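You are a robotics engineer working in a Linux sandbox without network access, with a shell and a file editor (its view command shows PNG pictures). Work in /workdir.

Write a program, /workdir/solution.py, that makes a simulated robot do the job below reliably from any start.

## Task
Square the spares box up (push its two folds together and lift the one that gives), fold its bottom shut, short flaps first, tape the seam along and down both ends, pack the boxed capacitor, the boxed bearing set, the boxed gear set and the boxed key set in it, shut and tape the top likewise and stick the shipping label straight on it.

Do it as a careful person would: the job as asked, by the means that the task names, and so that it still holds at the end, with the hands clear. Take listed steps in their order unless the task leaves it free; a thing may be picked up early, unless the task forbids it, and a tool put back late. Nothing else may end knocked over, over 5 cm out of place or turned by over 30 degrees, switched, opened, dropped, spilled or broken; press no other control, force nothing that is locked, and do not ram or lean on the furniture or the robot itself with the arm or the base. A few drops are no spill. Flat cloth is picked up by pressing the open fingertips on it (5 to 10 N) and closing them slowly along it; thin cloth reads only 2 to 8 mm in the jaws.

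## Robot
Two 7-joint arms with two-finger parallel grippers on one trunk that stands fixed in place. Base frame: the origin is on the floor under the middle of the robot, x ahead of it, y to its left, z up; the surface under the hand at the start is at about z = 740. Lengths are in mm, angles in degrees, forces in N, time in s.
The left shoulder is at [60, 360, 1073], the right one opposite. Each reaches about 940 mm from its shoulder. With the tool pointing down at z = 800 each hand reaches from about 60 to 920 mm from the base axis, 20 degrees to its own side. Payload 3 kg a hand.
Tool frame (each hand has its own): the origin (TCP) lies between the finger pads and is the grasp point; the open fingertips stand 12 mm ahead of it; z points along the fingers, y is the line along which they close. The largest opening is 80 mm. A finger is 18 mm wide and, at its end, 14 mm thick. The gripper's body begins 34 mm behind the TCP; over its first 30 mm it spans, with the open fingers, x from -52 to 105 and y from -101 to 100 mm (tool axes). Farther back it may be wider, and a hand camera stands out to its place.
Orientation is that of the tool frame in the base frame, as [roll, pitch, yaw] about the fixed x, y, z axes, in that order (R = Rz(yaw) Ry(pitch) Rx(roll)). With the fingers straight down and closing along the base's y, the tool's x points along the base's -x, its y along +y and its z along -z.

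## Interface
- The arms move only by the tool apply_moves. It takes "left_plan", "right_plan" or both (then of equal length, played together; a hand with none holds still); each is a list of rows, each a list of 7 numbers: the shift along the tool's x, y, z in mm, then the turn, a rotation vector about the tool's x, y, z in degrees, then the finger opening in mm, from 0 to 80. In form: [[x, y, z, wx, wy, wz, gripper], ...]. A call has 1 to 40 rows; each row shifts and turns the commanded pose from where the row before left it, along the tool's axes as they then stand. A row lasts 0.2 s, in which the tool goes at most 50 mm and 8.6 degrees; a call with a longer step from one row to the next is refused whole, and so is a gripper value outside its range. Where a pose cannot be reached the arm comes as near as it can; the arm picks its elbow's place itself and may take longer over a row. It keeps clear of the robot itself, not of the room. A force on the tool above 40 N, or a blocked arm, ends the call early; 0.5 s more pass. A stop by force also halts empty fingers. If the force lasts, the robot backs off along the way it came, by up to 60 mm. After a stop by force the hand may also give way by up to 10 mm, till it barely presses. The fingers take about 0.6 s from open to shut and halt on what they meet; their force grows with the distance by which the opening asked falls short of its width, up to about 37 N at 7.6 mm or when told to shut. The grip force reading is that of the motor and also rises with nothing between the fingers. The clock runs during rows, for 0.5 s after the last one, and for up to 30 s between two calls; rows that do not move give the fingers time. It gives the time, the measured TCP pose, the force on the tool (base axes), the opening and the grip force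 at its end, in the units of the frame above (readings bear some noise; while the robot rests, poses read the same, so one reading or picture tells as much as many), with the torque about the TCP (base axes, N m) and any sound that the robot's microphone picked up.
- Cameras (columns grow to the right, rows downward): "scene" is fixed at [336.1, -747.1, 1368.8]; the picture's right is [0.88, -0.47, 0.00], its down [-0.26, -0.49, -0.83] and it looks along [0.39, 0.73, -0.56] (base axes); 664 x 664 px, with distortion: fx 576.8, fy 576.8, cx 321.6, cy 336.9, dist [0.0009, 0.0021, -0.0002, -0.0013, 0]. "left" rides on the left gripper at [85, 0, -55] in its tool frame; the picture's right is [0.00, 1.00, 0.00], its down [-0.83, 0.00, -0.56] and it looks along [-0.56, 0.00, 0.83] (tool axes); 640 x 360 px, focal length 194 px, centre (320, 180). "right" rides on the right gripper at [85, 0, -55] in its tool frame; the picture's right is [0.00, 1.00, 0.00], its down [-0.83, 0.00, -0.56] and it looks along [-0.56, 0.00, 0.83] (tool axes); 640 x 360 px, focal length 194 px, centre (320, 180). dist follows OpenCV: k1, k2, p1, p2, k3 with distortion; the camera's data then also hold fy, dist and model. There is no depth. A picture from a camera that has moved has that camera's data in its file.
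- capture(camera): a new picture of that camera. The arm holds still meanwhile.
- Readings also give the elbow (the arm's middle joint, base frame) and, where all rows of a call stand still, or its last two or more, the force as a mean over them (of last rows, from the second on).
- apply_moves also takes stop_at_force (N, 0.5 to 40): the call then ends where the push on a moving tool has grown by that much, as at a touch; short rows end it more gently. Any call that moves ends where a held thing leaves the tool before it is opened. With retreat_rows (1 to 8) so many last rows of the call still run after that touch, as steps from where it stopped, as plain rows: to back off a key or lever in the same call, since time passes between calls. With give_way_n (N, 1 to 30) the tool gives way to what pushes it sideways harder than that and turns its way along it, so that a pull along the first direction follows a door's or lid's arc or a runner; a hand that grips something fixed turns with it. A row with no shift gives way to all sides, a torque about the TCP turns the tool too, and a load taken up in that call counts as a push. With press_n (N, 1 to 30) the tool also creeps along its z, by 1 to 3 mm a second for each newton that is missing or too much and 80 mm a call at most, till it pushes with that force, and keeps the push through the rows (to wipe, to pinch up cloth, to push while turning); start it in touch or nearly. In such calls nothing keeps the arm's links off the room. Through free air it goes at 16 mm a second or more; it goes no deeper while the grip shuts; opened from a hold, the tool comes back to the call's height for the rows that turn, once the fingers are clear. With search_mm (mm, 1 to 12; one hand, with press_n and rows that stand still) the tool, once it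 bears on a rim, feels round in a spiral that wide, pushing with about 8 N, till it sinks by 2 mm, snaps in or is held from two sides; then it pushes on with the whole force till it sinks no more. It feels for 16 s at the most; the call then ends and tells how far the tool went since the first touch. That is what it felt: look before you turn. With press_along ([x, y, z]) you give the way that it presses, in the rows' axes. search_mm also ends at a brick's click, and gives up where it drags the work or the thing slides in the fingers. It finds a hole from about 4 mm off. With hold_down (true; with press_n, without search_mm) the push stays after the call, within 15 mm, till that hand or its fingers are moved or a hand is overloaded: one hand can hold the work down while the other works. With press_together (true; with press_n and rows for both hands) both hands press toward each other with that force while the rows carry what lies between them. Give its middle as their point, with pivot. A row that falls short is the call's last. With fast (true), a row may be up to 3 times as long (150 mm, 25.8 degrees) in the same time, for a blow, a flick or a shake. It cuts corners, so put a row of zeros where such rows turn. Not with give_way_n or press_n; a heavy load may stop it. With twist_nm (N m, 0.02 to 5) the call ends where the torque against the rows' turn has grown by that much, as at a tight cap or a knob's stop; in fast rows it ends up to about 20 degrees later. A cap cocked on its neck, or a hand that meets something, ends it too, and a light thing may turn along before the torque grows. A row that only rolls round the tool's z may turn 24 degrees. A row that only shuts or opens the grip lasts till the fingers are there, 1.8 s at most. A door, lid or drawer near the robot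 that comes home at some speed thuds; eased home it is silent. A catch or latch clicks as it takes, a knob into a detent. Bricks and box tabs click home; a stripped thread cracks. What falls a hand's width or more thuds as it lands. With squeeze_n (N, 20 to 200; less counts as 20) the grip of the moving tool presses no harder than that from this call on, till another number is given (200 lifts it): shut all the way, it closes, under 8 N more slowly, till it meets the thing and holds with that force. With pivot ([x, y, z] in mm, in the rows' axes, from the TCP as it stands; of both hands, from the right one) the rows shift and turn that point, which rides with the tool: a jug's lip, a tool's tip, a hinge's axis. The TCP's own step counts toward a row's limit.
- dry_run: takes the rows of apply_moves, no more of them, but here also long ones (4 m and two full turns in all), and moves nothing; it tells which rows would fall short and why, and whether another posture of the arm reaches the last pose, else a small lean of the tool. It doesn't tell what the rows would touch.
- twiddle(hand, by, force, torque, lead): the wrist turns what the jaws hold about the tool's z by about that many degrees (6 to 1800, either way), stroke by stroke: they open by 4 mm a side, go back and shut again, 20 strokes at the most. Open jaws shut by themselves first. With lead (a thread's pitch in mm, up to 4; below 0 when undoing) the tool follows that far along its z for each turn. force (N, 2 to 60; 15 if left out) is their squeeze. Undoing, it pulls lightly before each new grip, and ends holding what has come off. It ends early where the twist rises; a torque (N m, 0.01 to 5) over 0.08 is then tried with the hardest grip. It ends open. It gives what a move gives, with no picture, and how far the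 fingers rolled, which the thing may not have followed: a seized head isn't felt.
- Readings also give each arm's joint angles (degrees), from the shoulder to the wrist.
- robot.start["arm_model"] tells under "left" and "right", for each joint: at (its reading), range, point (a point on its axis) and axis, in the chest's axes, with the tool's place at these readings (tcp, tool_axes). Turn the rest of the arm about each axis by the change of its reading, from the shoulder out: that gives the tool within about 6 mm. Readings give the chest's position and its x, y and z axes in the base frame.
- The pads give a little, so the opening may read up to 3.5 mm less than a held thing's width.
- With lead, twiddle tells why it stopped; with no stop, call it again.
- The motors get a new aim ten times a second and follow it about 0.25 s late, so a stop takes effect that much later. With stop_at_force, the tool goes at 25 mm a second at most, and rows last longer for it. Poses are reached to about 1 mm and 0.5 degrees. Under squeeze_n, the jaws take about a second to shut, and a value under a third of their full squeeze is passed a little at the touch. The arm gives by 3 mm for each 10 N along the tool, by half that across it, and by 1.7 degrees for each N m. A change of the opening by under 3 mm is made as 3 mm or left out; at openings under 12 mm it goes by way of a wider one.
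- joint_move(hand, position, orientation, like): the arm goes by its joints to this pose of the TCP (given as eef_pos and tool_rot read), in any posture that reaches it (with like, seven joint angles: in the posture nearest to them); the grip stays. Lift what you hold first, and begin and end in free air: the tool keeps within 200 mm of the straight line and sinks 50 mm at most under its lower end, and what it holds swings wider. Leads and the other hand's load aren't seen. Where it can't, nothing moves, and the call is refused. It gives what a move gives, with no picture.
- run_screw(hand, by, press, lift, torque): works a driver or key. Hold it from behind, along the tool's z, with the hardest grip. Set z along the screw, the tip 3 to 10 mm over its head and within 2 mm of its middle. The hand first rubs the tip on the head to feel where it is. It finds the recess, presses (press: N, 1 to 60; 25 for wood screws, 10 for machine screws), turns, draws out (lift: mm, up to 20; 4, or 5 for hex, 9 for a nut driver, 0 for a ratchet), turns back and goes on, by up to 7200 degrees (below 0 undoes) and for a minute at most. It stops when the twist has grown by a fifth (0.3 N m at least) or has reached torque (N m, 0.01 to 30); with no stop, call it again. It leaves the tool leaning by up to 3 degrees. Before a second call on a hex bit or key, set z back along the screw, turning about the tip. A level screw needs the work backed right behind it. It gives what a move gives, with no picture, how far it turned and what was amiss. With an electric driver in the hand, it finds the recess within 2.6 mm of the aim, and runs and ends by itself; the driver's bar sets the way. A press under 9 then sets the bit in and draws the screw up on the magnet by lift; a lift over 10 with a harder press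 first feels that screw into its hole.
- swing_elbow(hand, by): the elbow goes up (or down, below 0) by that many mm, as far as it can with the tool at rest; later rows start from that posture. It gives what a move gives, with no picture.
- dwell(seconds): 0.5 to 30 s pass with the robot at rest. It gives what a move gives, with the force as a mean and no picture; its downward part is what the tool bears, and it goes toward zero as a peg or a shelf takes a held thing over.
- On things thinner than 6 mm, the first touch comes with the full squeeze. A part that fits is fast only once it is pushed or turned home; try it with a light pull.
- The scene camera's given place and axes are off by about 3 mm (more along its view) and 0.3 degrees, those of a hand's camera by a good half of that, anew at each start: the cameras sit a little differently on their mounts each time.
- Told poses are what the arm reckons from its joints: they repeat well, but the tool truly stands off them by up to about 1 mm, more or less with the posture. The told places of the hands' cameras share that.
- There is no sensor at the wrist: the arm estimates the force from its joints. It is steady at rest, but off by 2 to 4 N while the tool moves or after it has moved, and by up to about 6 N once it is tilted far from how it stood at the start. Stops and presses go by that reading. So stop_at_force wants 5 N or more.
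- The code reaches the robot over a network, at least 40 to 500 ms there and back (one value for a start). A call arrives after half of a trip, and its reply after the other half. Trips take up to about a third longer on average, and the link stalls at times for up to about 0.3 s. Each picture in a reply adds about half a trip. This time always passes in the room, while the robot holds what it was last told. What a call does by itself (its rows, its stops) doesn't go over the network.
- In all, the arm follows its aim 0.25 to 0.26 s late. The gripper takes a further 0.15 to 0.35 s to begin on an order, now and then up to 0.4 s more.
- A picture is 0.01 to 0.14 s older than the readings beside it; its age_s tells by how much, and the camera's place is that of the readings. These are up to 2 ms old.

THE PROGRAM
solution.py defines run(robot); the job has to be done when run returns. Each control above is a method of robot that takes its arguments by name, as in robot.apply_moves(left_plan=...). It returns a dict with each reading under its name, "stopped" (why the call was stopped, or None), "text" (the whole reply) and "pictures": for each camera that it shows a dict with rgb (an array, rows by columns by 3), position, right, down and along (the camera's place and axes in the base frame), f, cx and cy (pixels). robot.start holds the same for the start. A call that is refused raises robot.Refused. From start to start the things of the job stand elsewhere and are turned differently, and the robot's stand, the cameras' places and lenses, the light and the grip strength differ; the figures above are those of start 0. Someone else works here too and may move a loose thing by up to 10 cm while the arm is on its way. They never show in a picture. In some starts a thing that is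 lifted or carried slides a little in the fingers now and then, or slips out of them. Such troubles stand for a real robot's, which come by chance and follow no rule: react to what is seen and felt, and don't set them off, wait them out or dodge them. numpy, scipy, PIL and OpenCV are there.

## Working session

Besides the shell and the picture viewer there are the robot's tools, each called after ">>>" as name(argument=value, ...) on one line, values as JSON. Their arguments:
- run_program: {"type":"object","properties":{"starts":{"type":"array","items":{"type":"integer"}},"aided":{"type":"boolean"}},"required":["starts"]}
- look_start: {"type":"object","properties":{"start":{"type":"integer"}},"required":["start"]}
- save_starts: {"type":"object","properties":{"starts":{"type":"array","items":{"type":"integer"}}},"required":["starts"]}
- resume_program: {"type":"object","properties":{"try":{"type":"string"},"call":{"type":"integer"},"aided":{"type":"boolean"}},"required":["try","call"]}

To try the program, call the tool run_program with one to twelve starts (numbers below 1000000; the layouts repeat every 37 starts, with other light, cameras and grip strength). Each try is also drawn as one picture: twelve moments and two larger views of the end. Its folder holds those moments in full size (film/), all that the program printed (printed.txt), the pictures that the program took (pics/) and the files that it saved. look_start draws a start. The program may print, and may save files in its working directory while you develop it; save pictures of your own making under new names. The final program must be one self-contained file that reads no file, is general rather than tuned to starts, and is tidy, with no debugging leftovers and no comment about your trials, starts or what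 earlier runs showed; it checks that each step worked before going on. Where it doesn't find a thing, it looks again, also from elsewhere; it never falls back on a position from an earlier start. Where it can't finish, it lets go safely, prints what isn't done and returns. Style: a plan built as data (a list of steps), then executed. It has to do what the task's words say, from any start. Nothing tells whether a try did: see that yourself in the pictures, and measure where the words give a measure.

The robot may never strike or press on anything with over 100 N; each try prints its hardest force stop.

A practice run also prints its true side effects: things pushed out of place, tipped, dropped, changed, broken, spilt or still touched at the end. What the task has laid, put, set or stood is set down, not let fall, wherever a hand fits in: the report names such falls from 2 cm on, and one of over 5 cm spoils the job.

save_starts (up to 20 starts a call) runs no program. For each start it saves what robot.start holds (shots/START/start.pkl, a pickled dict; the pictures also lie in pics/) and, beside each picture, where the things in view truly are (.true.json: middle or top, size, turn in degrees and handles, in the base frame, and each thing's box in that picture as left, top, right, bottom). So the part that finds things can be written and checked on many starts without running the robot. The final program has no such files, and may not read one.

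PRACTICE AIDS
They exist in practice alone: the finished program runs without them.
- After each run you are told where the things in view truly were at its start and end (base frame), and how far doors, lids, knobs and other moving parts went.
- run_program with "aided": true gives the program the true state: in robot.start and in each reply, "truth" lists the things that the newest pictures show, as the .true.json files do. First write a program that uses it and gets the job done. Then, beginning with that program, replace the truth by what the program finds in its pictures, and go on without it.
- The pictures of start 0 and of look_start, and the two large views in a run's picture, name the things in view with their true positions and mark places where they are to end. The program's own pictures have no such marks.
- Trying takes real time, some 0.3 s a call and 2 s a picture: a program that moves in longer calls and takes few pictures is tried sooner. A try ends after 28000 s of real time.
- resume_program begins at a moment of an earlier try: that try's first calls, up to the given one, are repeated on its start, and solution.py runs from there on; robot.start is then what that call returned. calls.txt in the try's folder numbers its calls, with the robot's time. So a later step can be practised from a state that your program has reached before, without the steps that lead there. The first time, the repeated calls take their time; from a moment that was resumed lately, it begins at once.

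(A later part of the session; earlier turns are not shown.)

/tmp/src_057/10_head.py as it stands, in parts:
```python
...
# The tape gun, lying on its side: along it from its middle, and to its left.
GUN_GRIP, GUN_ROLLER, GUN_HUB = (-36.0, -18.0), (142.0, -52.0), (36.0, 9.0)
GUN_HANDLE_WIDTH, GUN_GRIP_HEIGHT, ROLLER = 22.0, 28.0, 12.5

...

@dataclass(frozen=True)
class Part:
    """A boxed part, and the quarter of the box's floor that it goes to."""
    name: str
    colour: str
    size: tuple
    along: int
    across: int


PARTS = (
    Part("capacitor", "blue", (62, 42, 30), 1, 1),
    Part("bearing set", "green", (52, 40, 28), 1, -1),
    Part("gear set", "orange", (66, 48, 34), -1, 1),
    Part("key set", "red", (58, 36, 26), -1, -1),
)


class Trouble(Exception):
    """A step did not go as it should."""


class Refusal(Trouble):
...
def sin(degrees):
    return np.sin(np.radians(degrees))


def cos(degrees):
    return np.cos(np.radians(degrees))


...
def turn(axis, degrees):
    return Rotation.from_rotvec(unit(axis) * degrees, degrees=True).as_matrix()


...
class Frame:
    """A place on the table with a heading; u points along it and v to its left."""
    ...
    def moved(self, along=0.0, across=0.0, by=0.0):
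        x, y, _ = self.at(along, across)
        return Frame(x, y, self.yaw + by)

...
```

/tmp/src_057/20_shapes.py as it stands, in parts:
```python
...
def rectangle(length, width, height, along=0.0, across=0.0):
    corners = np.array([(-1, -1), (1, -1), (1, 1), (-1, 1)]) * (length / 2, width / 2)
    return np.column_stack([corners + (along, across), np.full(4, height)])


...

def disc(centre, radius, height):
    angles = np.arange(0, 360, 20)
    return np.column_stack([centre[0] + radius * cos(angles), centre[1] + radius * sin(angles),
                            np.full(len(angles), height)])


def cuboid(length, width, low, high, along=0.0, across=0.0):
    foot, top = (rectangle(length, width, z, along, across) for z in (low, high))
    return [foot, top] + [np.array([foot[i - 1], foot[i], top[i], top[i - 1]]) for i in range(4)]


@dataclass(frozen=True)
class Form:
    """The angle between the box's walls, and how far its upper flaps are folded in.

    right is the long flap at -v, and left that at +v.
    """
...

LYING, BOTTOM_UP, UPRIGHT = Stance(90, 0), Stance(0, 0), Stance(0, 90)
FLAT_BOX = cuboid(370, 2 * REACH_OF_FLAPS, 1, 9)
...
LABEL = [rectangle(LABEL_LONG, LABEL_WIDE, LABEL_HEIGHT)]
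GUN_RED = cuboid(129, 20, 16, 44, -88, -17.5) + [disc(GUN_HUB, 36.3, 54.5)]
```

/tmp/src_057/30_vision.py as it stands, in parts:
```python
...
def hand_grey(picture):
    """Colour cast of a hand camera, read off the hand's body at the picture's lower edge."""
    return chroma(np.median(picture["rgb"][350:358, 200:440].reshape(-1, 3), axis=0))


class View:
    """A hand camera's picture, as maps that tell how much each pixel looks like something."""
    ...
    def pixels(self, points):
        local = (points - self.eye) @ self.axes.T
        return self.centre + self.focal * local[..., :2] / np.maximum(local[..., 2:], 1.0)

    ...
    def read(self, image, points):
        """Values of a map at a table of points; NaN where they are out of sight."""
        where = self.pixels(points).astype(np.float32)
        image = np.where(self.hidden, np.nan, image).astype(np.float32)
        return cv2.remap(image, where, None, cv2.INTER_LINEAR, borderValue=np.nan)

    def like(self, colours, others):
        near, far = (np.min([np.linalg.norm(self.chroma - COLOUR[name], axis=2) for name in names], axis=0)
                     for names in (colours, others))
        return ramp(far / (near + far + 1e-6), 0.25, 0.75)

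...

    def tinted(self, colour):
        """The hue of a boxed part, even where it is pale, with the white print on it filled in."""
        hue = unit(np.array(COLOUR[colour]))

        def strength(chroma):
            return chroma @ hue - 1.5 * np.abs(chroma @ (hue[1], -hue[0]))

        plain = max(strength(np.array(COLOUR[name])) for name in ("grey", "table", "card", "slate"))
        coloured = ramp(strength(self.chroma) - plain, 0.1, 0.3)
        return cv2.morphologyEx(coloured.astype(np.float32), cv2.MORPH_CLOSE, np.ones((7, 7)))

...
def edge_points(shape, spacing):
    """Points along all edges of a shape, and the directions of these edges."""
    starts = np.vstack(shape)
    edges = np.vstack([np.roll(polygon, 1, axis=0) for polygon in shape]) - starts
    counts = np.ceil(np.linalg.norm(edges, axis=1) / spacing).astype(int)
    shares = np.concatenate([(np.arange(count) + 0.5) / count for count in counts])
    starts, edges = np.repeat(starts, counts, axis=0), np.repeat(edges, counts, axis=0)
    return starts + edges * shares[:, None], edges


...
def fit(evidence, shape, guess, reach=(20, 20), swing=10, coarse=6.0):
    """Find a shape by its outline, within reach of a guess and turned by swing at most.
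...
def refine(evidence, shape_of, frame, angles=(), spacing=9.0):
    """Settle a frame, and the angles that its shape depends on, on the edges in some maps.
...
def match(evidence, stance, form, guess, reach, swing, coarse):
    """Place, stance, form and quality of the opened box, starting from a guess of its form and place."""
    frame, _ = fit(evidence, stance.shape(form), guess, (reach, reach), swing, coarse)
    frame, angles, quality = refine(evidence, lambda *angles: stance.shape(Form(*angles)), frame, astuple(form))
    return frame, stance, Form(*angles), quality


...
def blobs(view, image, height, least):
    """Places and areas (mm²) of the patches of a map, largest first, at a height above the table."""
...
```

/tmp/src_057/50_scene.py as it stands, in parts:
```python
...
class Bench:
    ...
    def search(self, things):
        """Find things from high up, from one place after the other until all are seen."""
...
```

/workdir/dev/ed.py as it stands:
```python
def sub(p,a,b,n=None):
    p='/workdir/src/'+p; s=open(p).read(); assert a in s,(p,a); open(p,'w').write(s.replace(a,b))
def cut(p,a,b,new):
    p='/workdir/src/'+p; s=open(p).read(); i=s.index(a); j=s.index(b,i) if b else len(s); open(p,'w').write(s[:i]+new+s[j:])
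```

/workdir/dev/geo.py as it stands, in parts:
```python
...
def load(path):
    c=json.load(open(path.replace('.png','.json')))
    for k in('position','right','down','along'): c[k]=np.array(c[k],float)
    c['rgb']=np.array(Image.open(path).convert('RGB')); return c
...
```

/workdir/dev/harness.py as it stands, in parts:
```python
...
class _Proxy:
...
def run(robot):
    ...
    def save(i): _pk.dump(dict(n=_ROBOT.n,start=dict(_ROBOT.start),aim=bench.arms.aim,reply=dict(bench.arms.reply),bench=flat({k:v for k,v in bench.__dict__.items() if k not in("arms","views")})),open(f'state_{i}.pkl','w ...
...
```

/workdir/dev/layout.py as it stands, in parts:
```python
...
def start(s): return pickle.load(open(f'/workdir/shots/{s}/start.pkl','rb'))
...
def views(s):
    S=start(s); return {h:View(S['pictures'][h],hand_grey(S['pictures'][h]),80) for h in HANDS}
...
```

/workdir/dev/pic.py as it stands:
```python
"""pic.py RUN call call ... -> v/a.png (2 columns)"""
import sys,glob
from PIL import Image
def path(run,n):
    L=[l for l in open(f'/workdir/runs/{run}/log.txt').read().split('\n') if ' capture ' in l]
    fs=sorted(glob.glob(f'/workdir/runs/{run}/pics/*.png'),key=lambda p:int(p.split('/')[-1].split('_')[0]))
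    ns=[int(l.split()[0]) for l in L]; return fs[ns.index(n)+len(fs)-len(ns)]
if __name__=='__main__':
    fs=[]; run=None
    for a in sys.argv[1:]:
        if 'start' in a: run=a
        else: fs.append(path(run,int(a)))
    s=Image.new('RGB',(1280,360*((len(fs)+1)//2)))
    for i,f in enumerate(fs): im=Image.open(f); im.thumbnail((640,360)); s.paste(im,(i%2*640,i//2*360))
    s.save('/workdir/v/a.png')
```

```bash
cd /workdir && cat runs/059_start13/printed.txt | head -30; sed -n '/DEV_STOP=/,$p' runs/059_start13/solution.py | tail -30; cat dev/layout.py | head -40; cat dev/ed.py; cat runs/059_start13/pics/120_right.json
```

```text
-36 28 0 15 [0, 18, 18, 18] [0.08, 0.41, -0.12] 20.3 22.0
-31 28 0 15 [0, 0, 0, 0] [-0.02, 0.33, -0.18] 19.4 22.0
-31 28 0 4 [0, 0, 0, 0] [-0.09, 0.43, -0.11] 19.5 22.0
-31 24 0 8 [0, 0, 0, 0] [-0.05, 0.31, -0.17] 20.2 22.0
-31 33 0 8 [0, 0, 0, 0] [0.07, 0.5, -0.2] 20.5 22.0
-31 28 -15 the hand met the gun instead of taking it
-33 28 10 8 [0, 8, 8, 8] [0.08, 0.5, -0.21] 20.5 22.0
end 8@87 exp t410 e[ 0.9 1.8 -1.1] [92 85 48 50]/90.6 [87 88 52 46]
DEV_STOP=9; DEV_TRIES=1; DEV_RESUME=('057_start13',8)
def _g(bench):
    r=bench.arms.robot.capture(camera='right'); t=[t for t in r['truth'] if t['name']=='red tape gun']
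    return (t[0].get('tilt'),t[0]['centre']) if t else None
def _exp(bench):
    a=bench.arms
    for along,h,pitch,step in [(-36,28,0,15),(-31,28,0,15),(-31,28,0,4),(-31,24,0,8),(-31,33,0,8),(-31,28,-15,8),(-33,28,10,8)]:
        gun=bench.see(GUN,"right",lambda gun:[shifted(gun_grip(gun,130),25*gun.u,80),gun_grip(gun)])
        def G(lift=0,opening=None): return gun.at(along,-18,h+lift),tool(leaning(-gun.u,pitch),-gun.u),opening
        a.go('right',G(55,56),step=25)
        try: bench.take('right','gun',G(),Load(22,G()),200)
        except Trouble as e: print(along,h,pitch,e); a.grip(['right'],56); a.go('right',G(100)); continue
        out=[_g(bench)[0]]; a.go('right',G(75),step=step); out.append(_g(bench)[0]); tq=a.reply['right_wrist_torque']
        for t in(2,6): a.wait(t); out.append(_g(bench)[0])
        print(along,h,pitch,step,out,tq,a.reply['right_gripper_force'],a.width('right'))
        a.go('right',G(10),step=8); a.go('right',G(-1),step=3); bench.release('right',30); a.go('right',G(100),step=25)
PLAN[8]=Step('exp',_exp,lambda b:True)
import sys; sys.path.insert(0,'/workdir/dev'); from vis import *
exec(''.join(open(f).read() for f in sorted(glob.glob('/workdir/src/[4-8]*.py'))))
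def start(s): return pickle.load(open(f'/workdir/shots/{s}/start.pkl','rb'))
def fr(t,by=0): return Frame(*t['centre'][:2],t['yaw']+by)
def views(s):
    S=start(s); return {h:View(S['pictures'][h],hand_grey(S['pictures'][h]),80) for h in HANDS}
class _R: pass
def bench_of(s):
    L=pickle.load(open('/workdir/dev/layouts.pkl','rb'))[s]; r=_R(); r.start=start(s); b=Bench(r); b.edge=L['edge']
    b.places={k:Frame(*v) for k,v in L.items() if k!='edge'}; return b
def raw(run):
    f=open(glob.glob(f'/workdir/runs/{run}' if 'start' in run else f'/workdir/runs/{run}_*')[0]+'/raw.pkl','rb'); R={}
    while True:
        try: n,kw,r=pickle.load(f); R[n]=(kw,r)
        except EOFError: return R
def sub(p,a,b,n=None):
    p='/workdir/src/'+p; s=open(p).read(); assert a in s,(p,a); open(p,'w').write(s.replace(a,b))
def cut(p,a,b,new):
    p='/workdir/src/'+p; s=open(p).read(); i=s.index(a); j=s.index(b,i) if b else len(s); open(p,'w').write(s[:i]+new+s[j:])
{"position": [414.9, -508.9, 823.2], "right": [0.001, 1.0, 0.0003], "down": [0.8247, -0.001, 0.5656], "along": [0.5656, -0.0003, -0.8247], "f": 193.9, "cx": 320.0, "cy": 180.0, "age_s": 0.083}
```

```bash
cd /workdir && cat > /tmp/d.py <<'E'
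import sys; sys.path.insert(0,'/workdir/dev'); from layout import *
import json
from PIL import Image
g=hand_grey(start(13)['pictures']['right'])
def droop(view):
    rows=np.array([15,190])
    red=view.red()[rows]
    middle=int(view.centre[0])
    widths=sum(np.minimum.accumulate(half>0.5,axis=1).sum(axis=1) for half in (red[:,middle:],red[:,middle-1::-1]))
    rays=np.array([(-0.56,0,0.83)])+(rows[:,None]-view.centre[1])/view.focal*np.array([-0.83,0,-0.56])
    P=rays*(22*view.focal/np.maximum(widths,1))[:,None]+(85,0,-55)
    d=P[0]-P[1]
    return widths,P[:,[0,2]].ravel(),np.degrees(np.arctan2(-d[2],d[0]))
np.set_printoptions(precision=1,suppress=True)
for f in sorted(glob.glob('/workdir/runs/059_start13/pics/*.png')):
    p=json.load(open(f[:-4]+'.json')); p['rgb']=np.array(Image.open(f).convert('RGB'))
    print(f[-13:],round(p['position'][2]),*droop(View(p,g,22)))
E
python3 /tmp/d.py
```

```text
113_right.png 1165 [0 0] [  709.1  5518.4 -2486.4  3362.4] -34.00749241973227
115_right.png 953 [30 67] [105.8 130.8  46.6  -4. ] -66.2929506262364
120_right.png 823 [126  76] [ 90.  -10.8  51.2 -10. ] 1.0819387205023798
122_right.png 898 [333 177] [ 86.9 -38.3  70.5 -35.7] 8.906691133192979
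124_right.png 898 [194 177] [ 88.2 -26.3  70.5 -35.7] -27.965957921621126
127_right.png 898 [170 177] [ 88.7 -22.2  70.5 -35.7] -36.52221881205044
133_right.png 953 [30 65] [105.8 130.8  45.4  -2.4] -65.62209803558439
138_right.png 824 [124  75] [ 90.  -10.1  50.7  -9.4] 0.901407584727705
140_right.png 899 [125  75] [ 90.  -10.4  50.7  -9.4] 1.4266268984740496
142_right.png 898 [125  75] [ 90.  -10.4  50.7  -9.4] 1.4266268984740496
145_right.png 898 [126  75] [ 90.  -10.8  50.7  -9.4] 1.9443273553236162
151_right.png 954 [30 66] [105.8 130.8  46.   -3.2] -65.9636947132739
156_right.png 823 [127  76] [ 89.9 -11.1  51.2 -10. ] 1.5977492227447703
158_right.png 897 [127  76] [ 89.9 -11.1  51.2 -10. ] 1.5977492227447703
160_right.png 897 [127  76] [ 89.9 -11.1  51.2 -10. ] 1.5977492227447703
163_right.png 897 [127  76] [ 89.9 -11.1  51.2 -10. ] 1.5977492227447703
169_right.png 952 [30 66] [105.8 130.8  46.   -3.2] -65.9636947132739
174_right.png 819 [140  84] [ 89.5 -15.2  54.4 -14.3] 1.4266268984740622
176_right.png 894 [139  84] [ 89.5 -14.9  54.4 -14.3] 0.9580430035975882
178_right.png 894 [141  83] [ 89.4 -15.5  54.  -13.8] 2.661478397969729
180_right.png 894 [140  84] [ 89.5 -15.2  54.4 -14.3] 1.4266268984740622
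187_right.png 953 [30 66] [105.8 130.8  46.   -3.2] -65.9636947132739
191_right.png 828 [112  67] [90.6 -5.2 46.6 -4. ] 1.6206739652984787
194_right.png 903 [112  67] [90.6 -5.2 46.6 -4. ] 1.6206739652984787
196_right.png 903 [112  67] [90.6 -5.2 46.6 -4. ] 1.6206739652984787
198_right.png 903 [112  67] [90.6 -5.2 46.6 -4. ] 1.6206739652984787
205_right.png 953 [31 66] [105.1 124.8  46.   -3.2] -65.2207362622636
211_right.png 954 [30 66] [105.8 130.8  46.   -3.2] -65.9636947132739
215_right.png 808 [196 100] [ 88.2 -26.6  59.3 -20.8] 11.231120132684365
218_right.png 883 [334 177] [ 86.9 -38.3  70.5 -35.7] 9.080517195718539
220_right.png 883 [334 177] [ 86.9 -38.3  70.5 -35.7] 9.080517195718539
222_right.png 883 [ 19 178] [117.8 238.3  70.6 -35.8] -80.21233630646014
```

```bash
cd /workdir && python3 - <<'E'
import glob,re
for d in sorted(glob.glob('runs/05[5-7]_*')):
    L=open(d+'/log.txt').read().split('\n'); out=''; last=None
    for i,l in enumerate(L):
        m=re.match(r'\d+ t[\d.]+ apply_moves (\S+)',l)
        if not m: continue
        w=m.group(1)
        st=[k for k in('far_end','seam','near_end','cut') if re.search(r'(^|<)'+k+':',w)]
        if not st: continue
        h=' '.join(x for x in L[i+1:i+3] if x.startswith('      >> heard'))
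        if st[0]!=last: out+=('\n   ' if st[0]=='far_end' else '')+' '+st[0][0].upper()+':'; last=st[0]
        out+='S' if 'snap' in h else 'r' if 'rip' in h else '.' if 'lay' in w else '_'
    print(d[5:],out)
E
```

```text
055_start8 
    F:__.rr.rr..rr._ S:rrrrrr__rrrrrrrrrrr N:__..rrrrSrr C:_S
056_start15 
056_start18 
    F:__.rr.rr..rrrr S:rrrr__rrrrrrrrrrr N:_
    F:__rrrr.rrr S:rrrrr_rrrrrrrrrrrrr. N:__rrrr.rr. C:__
    F:__..rr.rr.r S:rrrrr__rrrrrrrrrrrr. N:__...rrr. C:__
056_start31 
056_start4 
    F:__rrrr..rr._ S:rrrrr__rrrrrrrrrrr N:__.rrr.rr C:_S
    F:_
057_start13 
    F:__........_ S:......__............ N:__......... C:__
    F:__.........._ S:.....__.......... N:__........... C:__
    F:__........._ S:.......__.............. N:__......... C:__
057_start14 
    F:__rrrrrr._ S:rrrr__rrrrrrrrrrr N:__rrrr.rr C:_S
    F:__.rrrr._ S:.rrrrr_rrrrrrrrrrr. N:__.rrrrr. C:_S
057_start15 
    F:__.rrr.rr_ S:.rrrr__rrrrrrrrrr N:__.rrr...rr C:_S
    F:__rrrrrr_ S:.rrrrr_rrrrrrrrrr N:__rr.rrrr C:_S
057_start18 
    F:__.rrrr..rrrr S:.rrr__rrrrrrrrrr N:__rr.rrrr.. C:_S
    F:__rrrr..rr._ S:rrrrr__rrrrrrrrrrrrr N:__rrr.rr. C:_S
057_start21 
    F:__........_ S:...__................ N:__.... C:__
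057_start31 
    F:__rrrr.rrrr S:.rrrr__rrrrrrrrrrrr. N:__.rrrr.rr C:_S
    F:__rr...rr.rr._ S:rrrrr__rrrrrrrrrr N:__rr.rr.rr. C:_S
057_start4 
    F:__rr.rr.rr._ S:rrrr__rrrrrrrrrrrr N:__.rrr..rr. C:_S
057_start5 
    F:_
```

```bash
cd /workdir
PYTHONPATH=dev python3 - <<'E'
from ed import *
# shapes
cut('20_shapes.py','def disc(','@dataclass(frozen=True)\nclass Form','''def disc(centre, radius, height):
    angles = np.arange(0, 360, 20)
    return np.column_stack([centre[0] + radius * cos(angles), centre[1] + radius * sin(angles),
                            np.full(len(angles), height)])


def prism(foot, height):
    top = foot + Z * height
    return [foot, top] + [np.array([foot[i - 1], foot[i], top[i], top[i - 1]]) for i in range(len(foot))]


def cuboid(length, width, low, high, along=0.0, across=0.0):
    return prism(rectangle(length, width, low, along, across), high - low)


''')
s=open('/workdir/src/20_shapes.py').read()
s=s.replace('''LYING, BOTTOM_UP, UPRIGHT =''','''@dataclass(frozen=True)
class Tumble:
    """How the tape gun lies after a fall: rolled about its handle, pitched, and lifted by what it lies on."""
    roll: float
    pitch: float = 0.0
    lift: float = 0.0

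    @property
    def axes(self):
        return turn(Y, self.pitch) @ turn(X, self.roll)

    def place(self, points):
        """Where points of the gun come to lie, about the place under the middle of its roll."""
        turned, body = (np.subtract(some, (*GUN_HUB, GUN_MID)) @ self.axes.T for some in (points, GUN_CORNERS))
        return turned + Z * (self.lift - body[:, 2].min())

    @property
    def shape(self):
        return np.split(self.place(GUN_CORNERS), np.cumsum([len(polygon) for polygon in GUN_BODY[:-1]]))


LYING, BOTTOM_UP, UPRIGHT =''')
s=s.replace('''GUN_RED = cuboid(129, 20, 16, 44, -88, -17.5) + [disc(GUN_HUB, 36.3, 54.5)]
''','''GUN_HANDLE = cuboid(129, 20, 16, 44, -88, -17.5)
GUN_RED = GUN_HANDLE + [disc(GUN_HUB, 36.3, 54.5)]
GUN_BODY = GUN_HANDLE + prism(disc(GUN_HUB, 54, 6), 48)
GUN_CORNERS = np.vstack(GUN_BODY)
''')
open('/workdir/src/20_shapes.py','w').write(s)
sub('10_head.py','''GUN_GRIP, GUN_ROLLER, GUN_HUB = (-36.0, -18.0), (142.0, -52.0), (36.0, 9.0)
GUN_HANDLE_WIDTH, GUN_GRIP_HEIGHT, ROLLER = 22.0, 28.0, 12.5''','''GUN_GRIP, GUN_ROLLER, GUN_HUB = (-30.0, -18.0), (142.0, -52.0), (36.0, 9.0)
GUN_HANDLE_WIDTH, GUN_HANDLE_HEIGHT, GUN_MID, ROLLER = 22.0, 28.0, 30.0, 12.5''')
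sub('30_vision.py','''    def tinted(self''','''    def gun(self):
        return self.like(["red", "tape", "orange"], ["table", "card", "grey", "slate"])

    def tinted(self''')
E
cat > /tmp/g.py <<'E'
import sys; sys.path.insert(0,'/workdir/dev'); from layout import *
import json,time
from PIL import Image
from pic import path
np.set_printoptions(precision=1,suppress=True)
def view(run,n):
    f=path(run,n); p=json.load(open(f[:-4]+'.json')); p['rgb']=np.array(Image.open(f).convert('RGB')); h='left' if 'left' in f else 'right'
    v=View(p,hand_grey(start(int(run.split('start')[1]))['pictures'][h]),80); v.rgb=p['rgb']; return v
def settle(evidence,frame,tumble):
    frame,angles,q=refine(evidence,lambda *a:Tumble(*a).shape,frame,astuple(tumble),7)
    return frame,Tumble(*angles),q
def find(views):
    ev=[(v,v.gun()) for v in views]; out=[]
    for blob in blobs(views[-1],views[-1].red(),50,600)[:2]:
        for roll,pitch,yaw in product((0,90,180,-90),(-10,15,45),(0,90,180,270)):
            t=Tumble(roll,pitch); fr,c=fit(ev,t.shape,Frame(*blob[:2],yaw).moved(60),(110,110),45,14); out.append((c,fr,t))
    out.sort(key=lambda o:-o[0]); res=[]
    for c,fr,t in out[:6]:
        fr2,t2,q=settle(ev,fr,t); c2=fit(ev,t2.shape,fr2,(0,0),0,2)[1]
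        print(f'  {c:.2f}',astuple(t),np.array(astuple(fr)),'->',np.array(astuple(fr2)),np.array(astuple(t2)),f'{q:.2f} {c2:.2f}'); res.append((q*c2,fr2,t2))
    return max(res,key=lambda r:r[0])
def draw(v,fr,t):
    im=v.rgb.copy()
    for P in t.shape: cv2.polylines(im,[np.round(v.pixels(fr.place(P))).astype(np.int32)],True,(0,255,255),1)
    return im
if __name__=='__main__':
    ims=[]
    for run,ns in(('057_start5',(133,134)),('057_start5',(136,137)),('056_start4',(192,193))):
        vs=[view(run,n) for n in ns]; t0=time.time(); q,fr,t=find(vs); print(run,ns,q,fr.place(t.place([(0,0,29),(-93,-18,29)])),time.time()-t0)
        ims.append(np.hstack([draw(v,fr,t) for v in vs]))
    Image.fromarray(np.vstack(ims)).save('/workdir/v/a.png')
E
python3 /tmp/g.py
```

```text
Traceback (most recent call last):
  File "/tmp/g.py", line 29, in <module>
    vs=[view(run,n) for n in ns]; t0=time.time(); q,fr,t=find(vs); print(run,ns,q,fr.place(t.place([(0,0,29),(-93,-18,29)])),time.time()-t0)
                                                         ~~~~^^^^
  File "/tmp/g.py", line 19, in find
    fr2,t2,q=settle(ev,fr,t); c2=fit(ev,t2.shape,fr2,(0,0),0,2)[1]
             ~~~~~~^^^^^^^^^
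  File "/tmp/g.py", line 10, in settle
    frame,angles,q=refine(evidence,lambda *a:Tumble(*a).shape,frame,astuple(tumble),7)
                   ~~~~~~^^^^^^^^^^^^^^^^^^^^^^^^^^^^^^^^^^^^^^^^^^^^^^^^^^^^^^^^^^^^^
  File "<string>", line 463, in refine
  File "<string>", line 458, in misses
IndexError: boolean index did not match indexed array along axis 0; size of axis is 684 but size of corresponding boolean axis is 676
```

View /workdir/v/a.png

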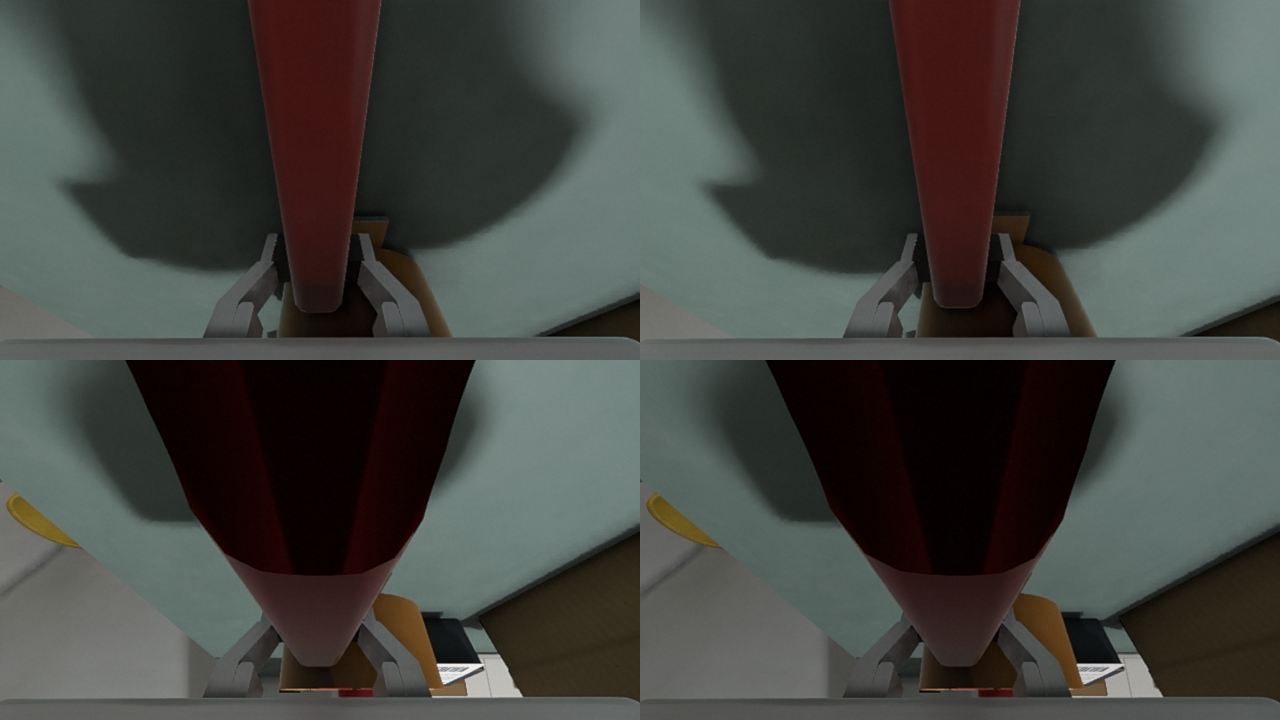

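```bash
cd /workdir && PYTHONPATH=dev python3 - <<'E'
from ed import *
sub('30_vision.py','counts = np.ceil(np.linalg.norm(edges, axis=1) / spacing).astype(int)','counts = np.ceil(np.linalg.norm(edges, axis=1) / spacing - 1e-6).astype(int)')
E
OMP_NUM_THREADS=1 python3 /tmp/g.py 2>&1 | tail -30
```

```text
  0.40 (-90, 15, 0.0) [ 701.1 -318.5  254.8] -> [ 710.2 -322.5  244.8] [-84.8   5.2  -6.9] 0.57 0.54
  0.39 (-90, 45, 0.0) [ 701.1 -315.   293.8] -> [ 729.7 -333.8  310.2] [-118.7   44.5  -33.6] 0.50 0.39
  0.39 (-90, -10, 0.0) [ 699.3 -322.   226.2] -> [ 710.5 -321.9  244. ] [-81.6   5.2  -8.1] 0.59 0.54
  0.37 (180, 15, 0.0) [ 716.8 -320.2  254.1] -> [ 743.6 -322.7  274. ] [184.4  30.  -28.9] 0.53 0.42
  0.37 (90, 15, 0.0) [ 701.1 -322.   235.5] -> [ 741.4 -331.2  265.4] [135.   21.9  -8.1] 0.56 0.53
  0.34 (0, 15, 0.0) [ 781.6 -334.2  258.9] -> [ 783.4 -321.5  264.5] [-24.8  24.1 -33.7] 0.53 0.35
057_start5 (133, 134) 0.3151951112154738 [[ 723.8 -289.4  800.6]
 [ 761.3 -206.4  826.8]] 8.815335035324097
  0.40 (-90, 15, 0.0) [ 700.5 -318.8  248.1] -> [ 716.9 -326.3  246.5] [-69.3   7.1 -11.3] 0.66 0.61
  0.39 (90, 15, 0.0) [ 702.2 -320.6  240.2] -> [ 716.8 -328.   253.7] [108.9  26.4 -12. ] 0.59 0.52
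  0.38 (90, 45, 0.0) [751.5 387.6  67.4] -> [746.5 382.4  50.2] [77.4 49.2 -1. ] 0.44 0.39
  0.38 (0, 45, 0.0) [ 792.  -223.8  -36. ] -> [ 797.5 -237.8  -42.3] [ -6.7  45.2 -18. ] 0.49 0.40
  0.37 (180, 45, 0.0) [ 792.  -223.8  -34.6] -> [ 795. -236.  -30.] [184.1  45.1 -14.8] 0.45 0.36
  0.36 (-90, -10, 0.0) [ 700.5 -320.6  238.7] -> [ 716.5 -326.5  246.7] [-68.7   7.4 -11.1] 0.67 0.58
057_start5 (136, 137) 0.39934925368475066 [[ 727.  -292.8  800.1]
 [ 757.2 -207.6  828.3]] 16.134435415267944
  0.35 (180, -10, 0.0) [1035.2   48.4  186.3] -> [990.2  15.1 188.8] [164.1 -22.7  45. ] 0.46 0.42
  0.34 (0, -10, 0.0) [1151.7   65.9   11. ] -> [1106.7   39.5   11.7] [45.   5.8 27.6] 0.30 0.22
  0.32 (90, 15, 0.0) [1066.    32.7   15.7] -> [1021.     5.5   17.5] [107.3  19.7  30.5] 0.62 0.51
  0.32 (90, -10, 0.0) [1031.7   23.9  186.6] -> [986.7  -4.2 186.8] [74.6 -4.1 44.3] 0.56 0.58
  0.32 (0, 15, 0.0) [1174.5   72.9   18.5] -> [1129.5   53.7   21.5] [19.5 25.6 25.1] 0.42 0.24
  0.30 (180, 45, 0.0) [976.2  34.9  57.4] -> [931.2   3.3  28. ] [135.  25.  45.] 0.32 0.25
056_start4 (192, 193) 0.32557857162486015 [[1021.6    1.4  830.9]
 [1111.8   17.   806.9]] 7.109105587005615
```

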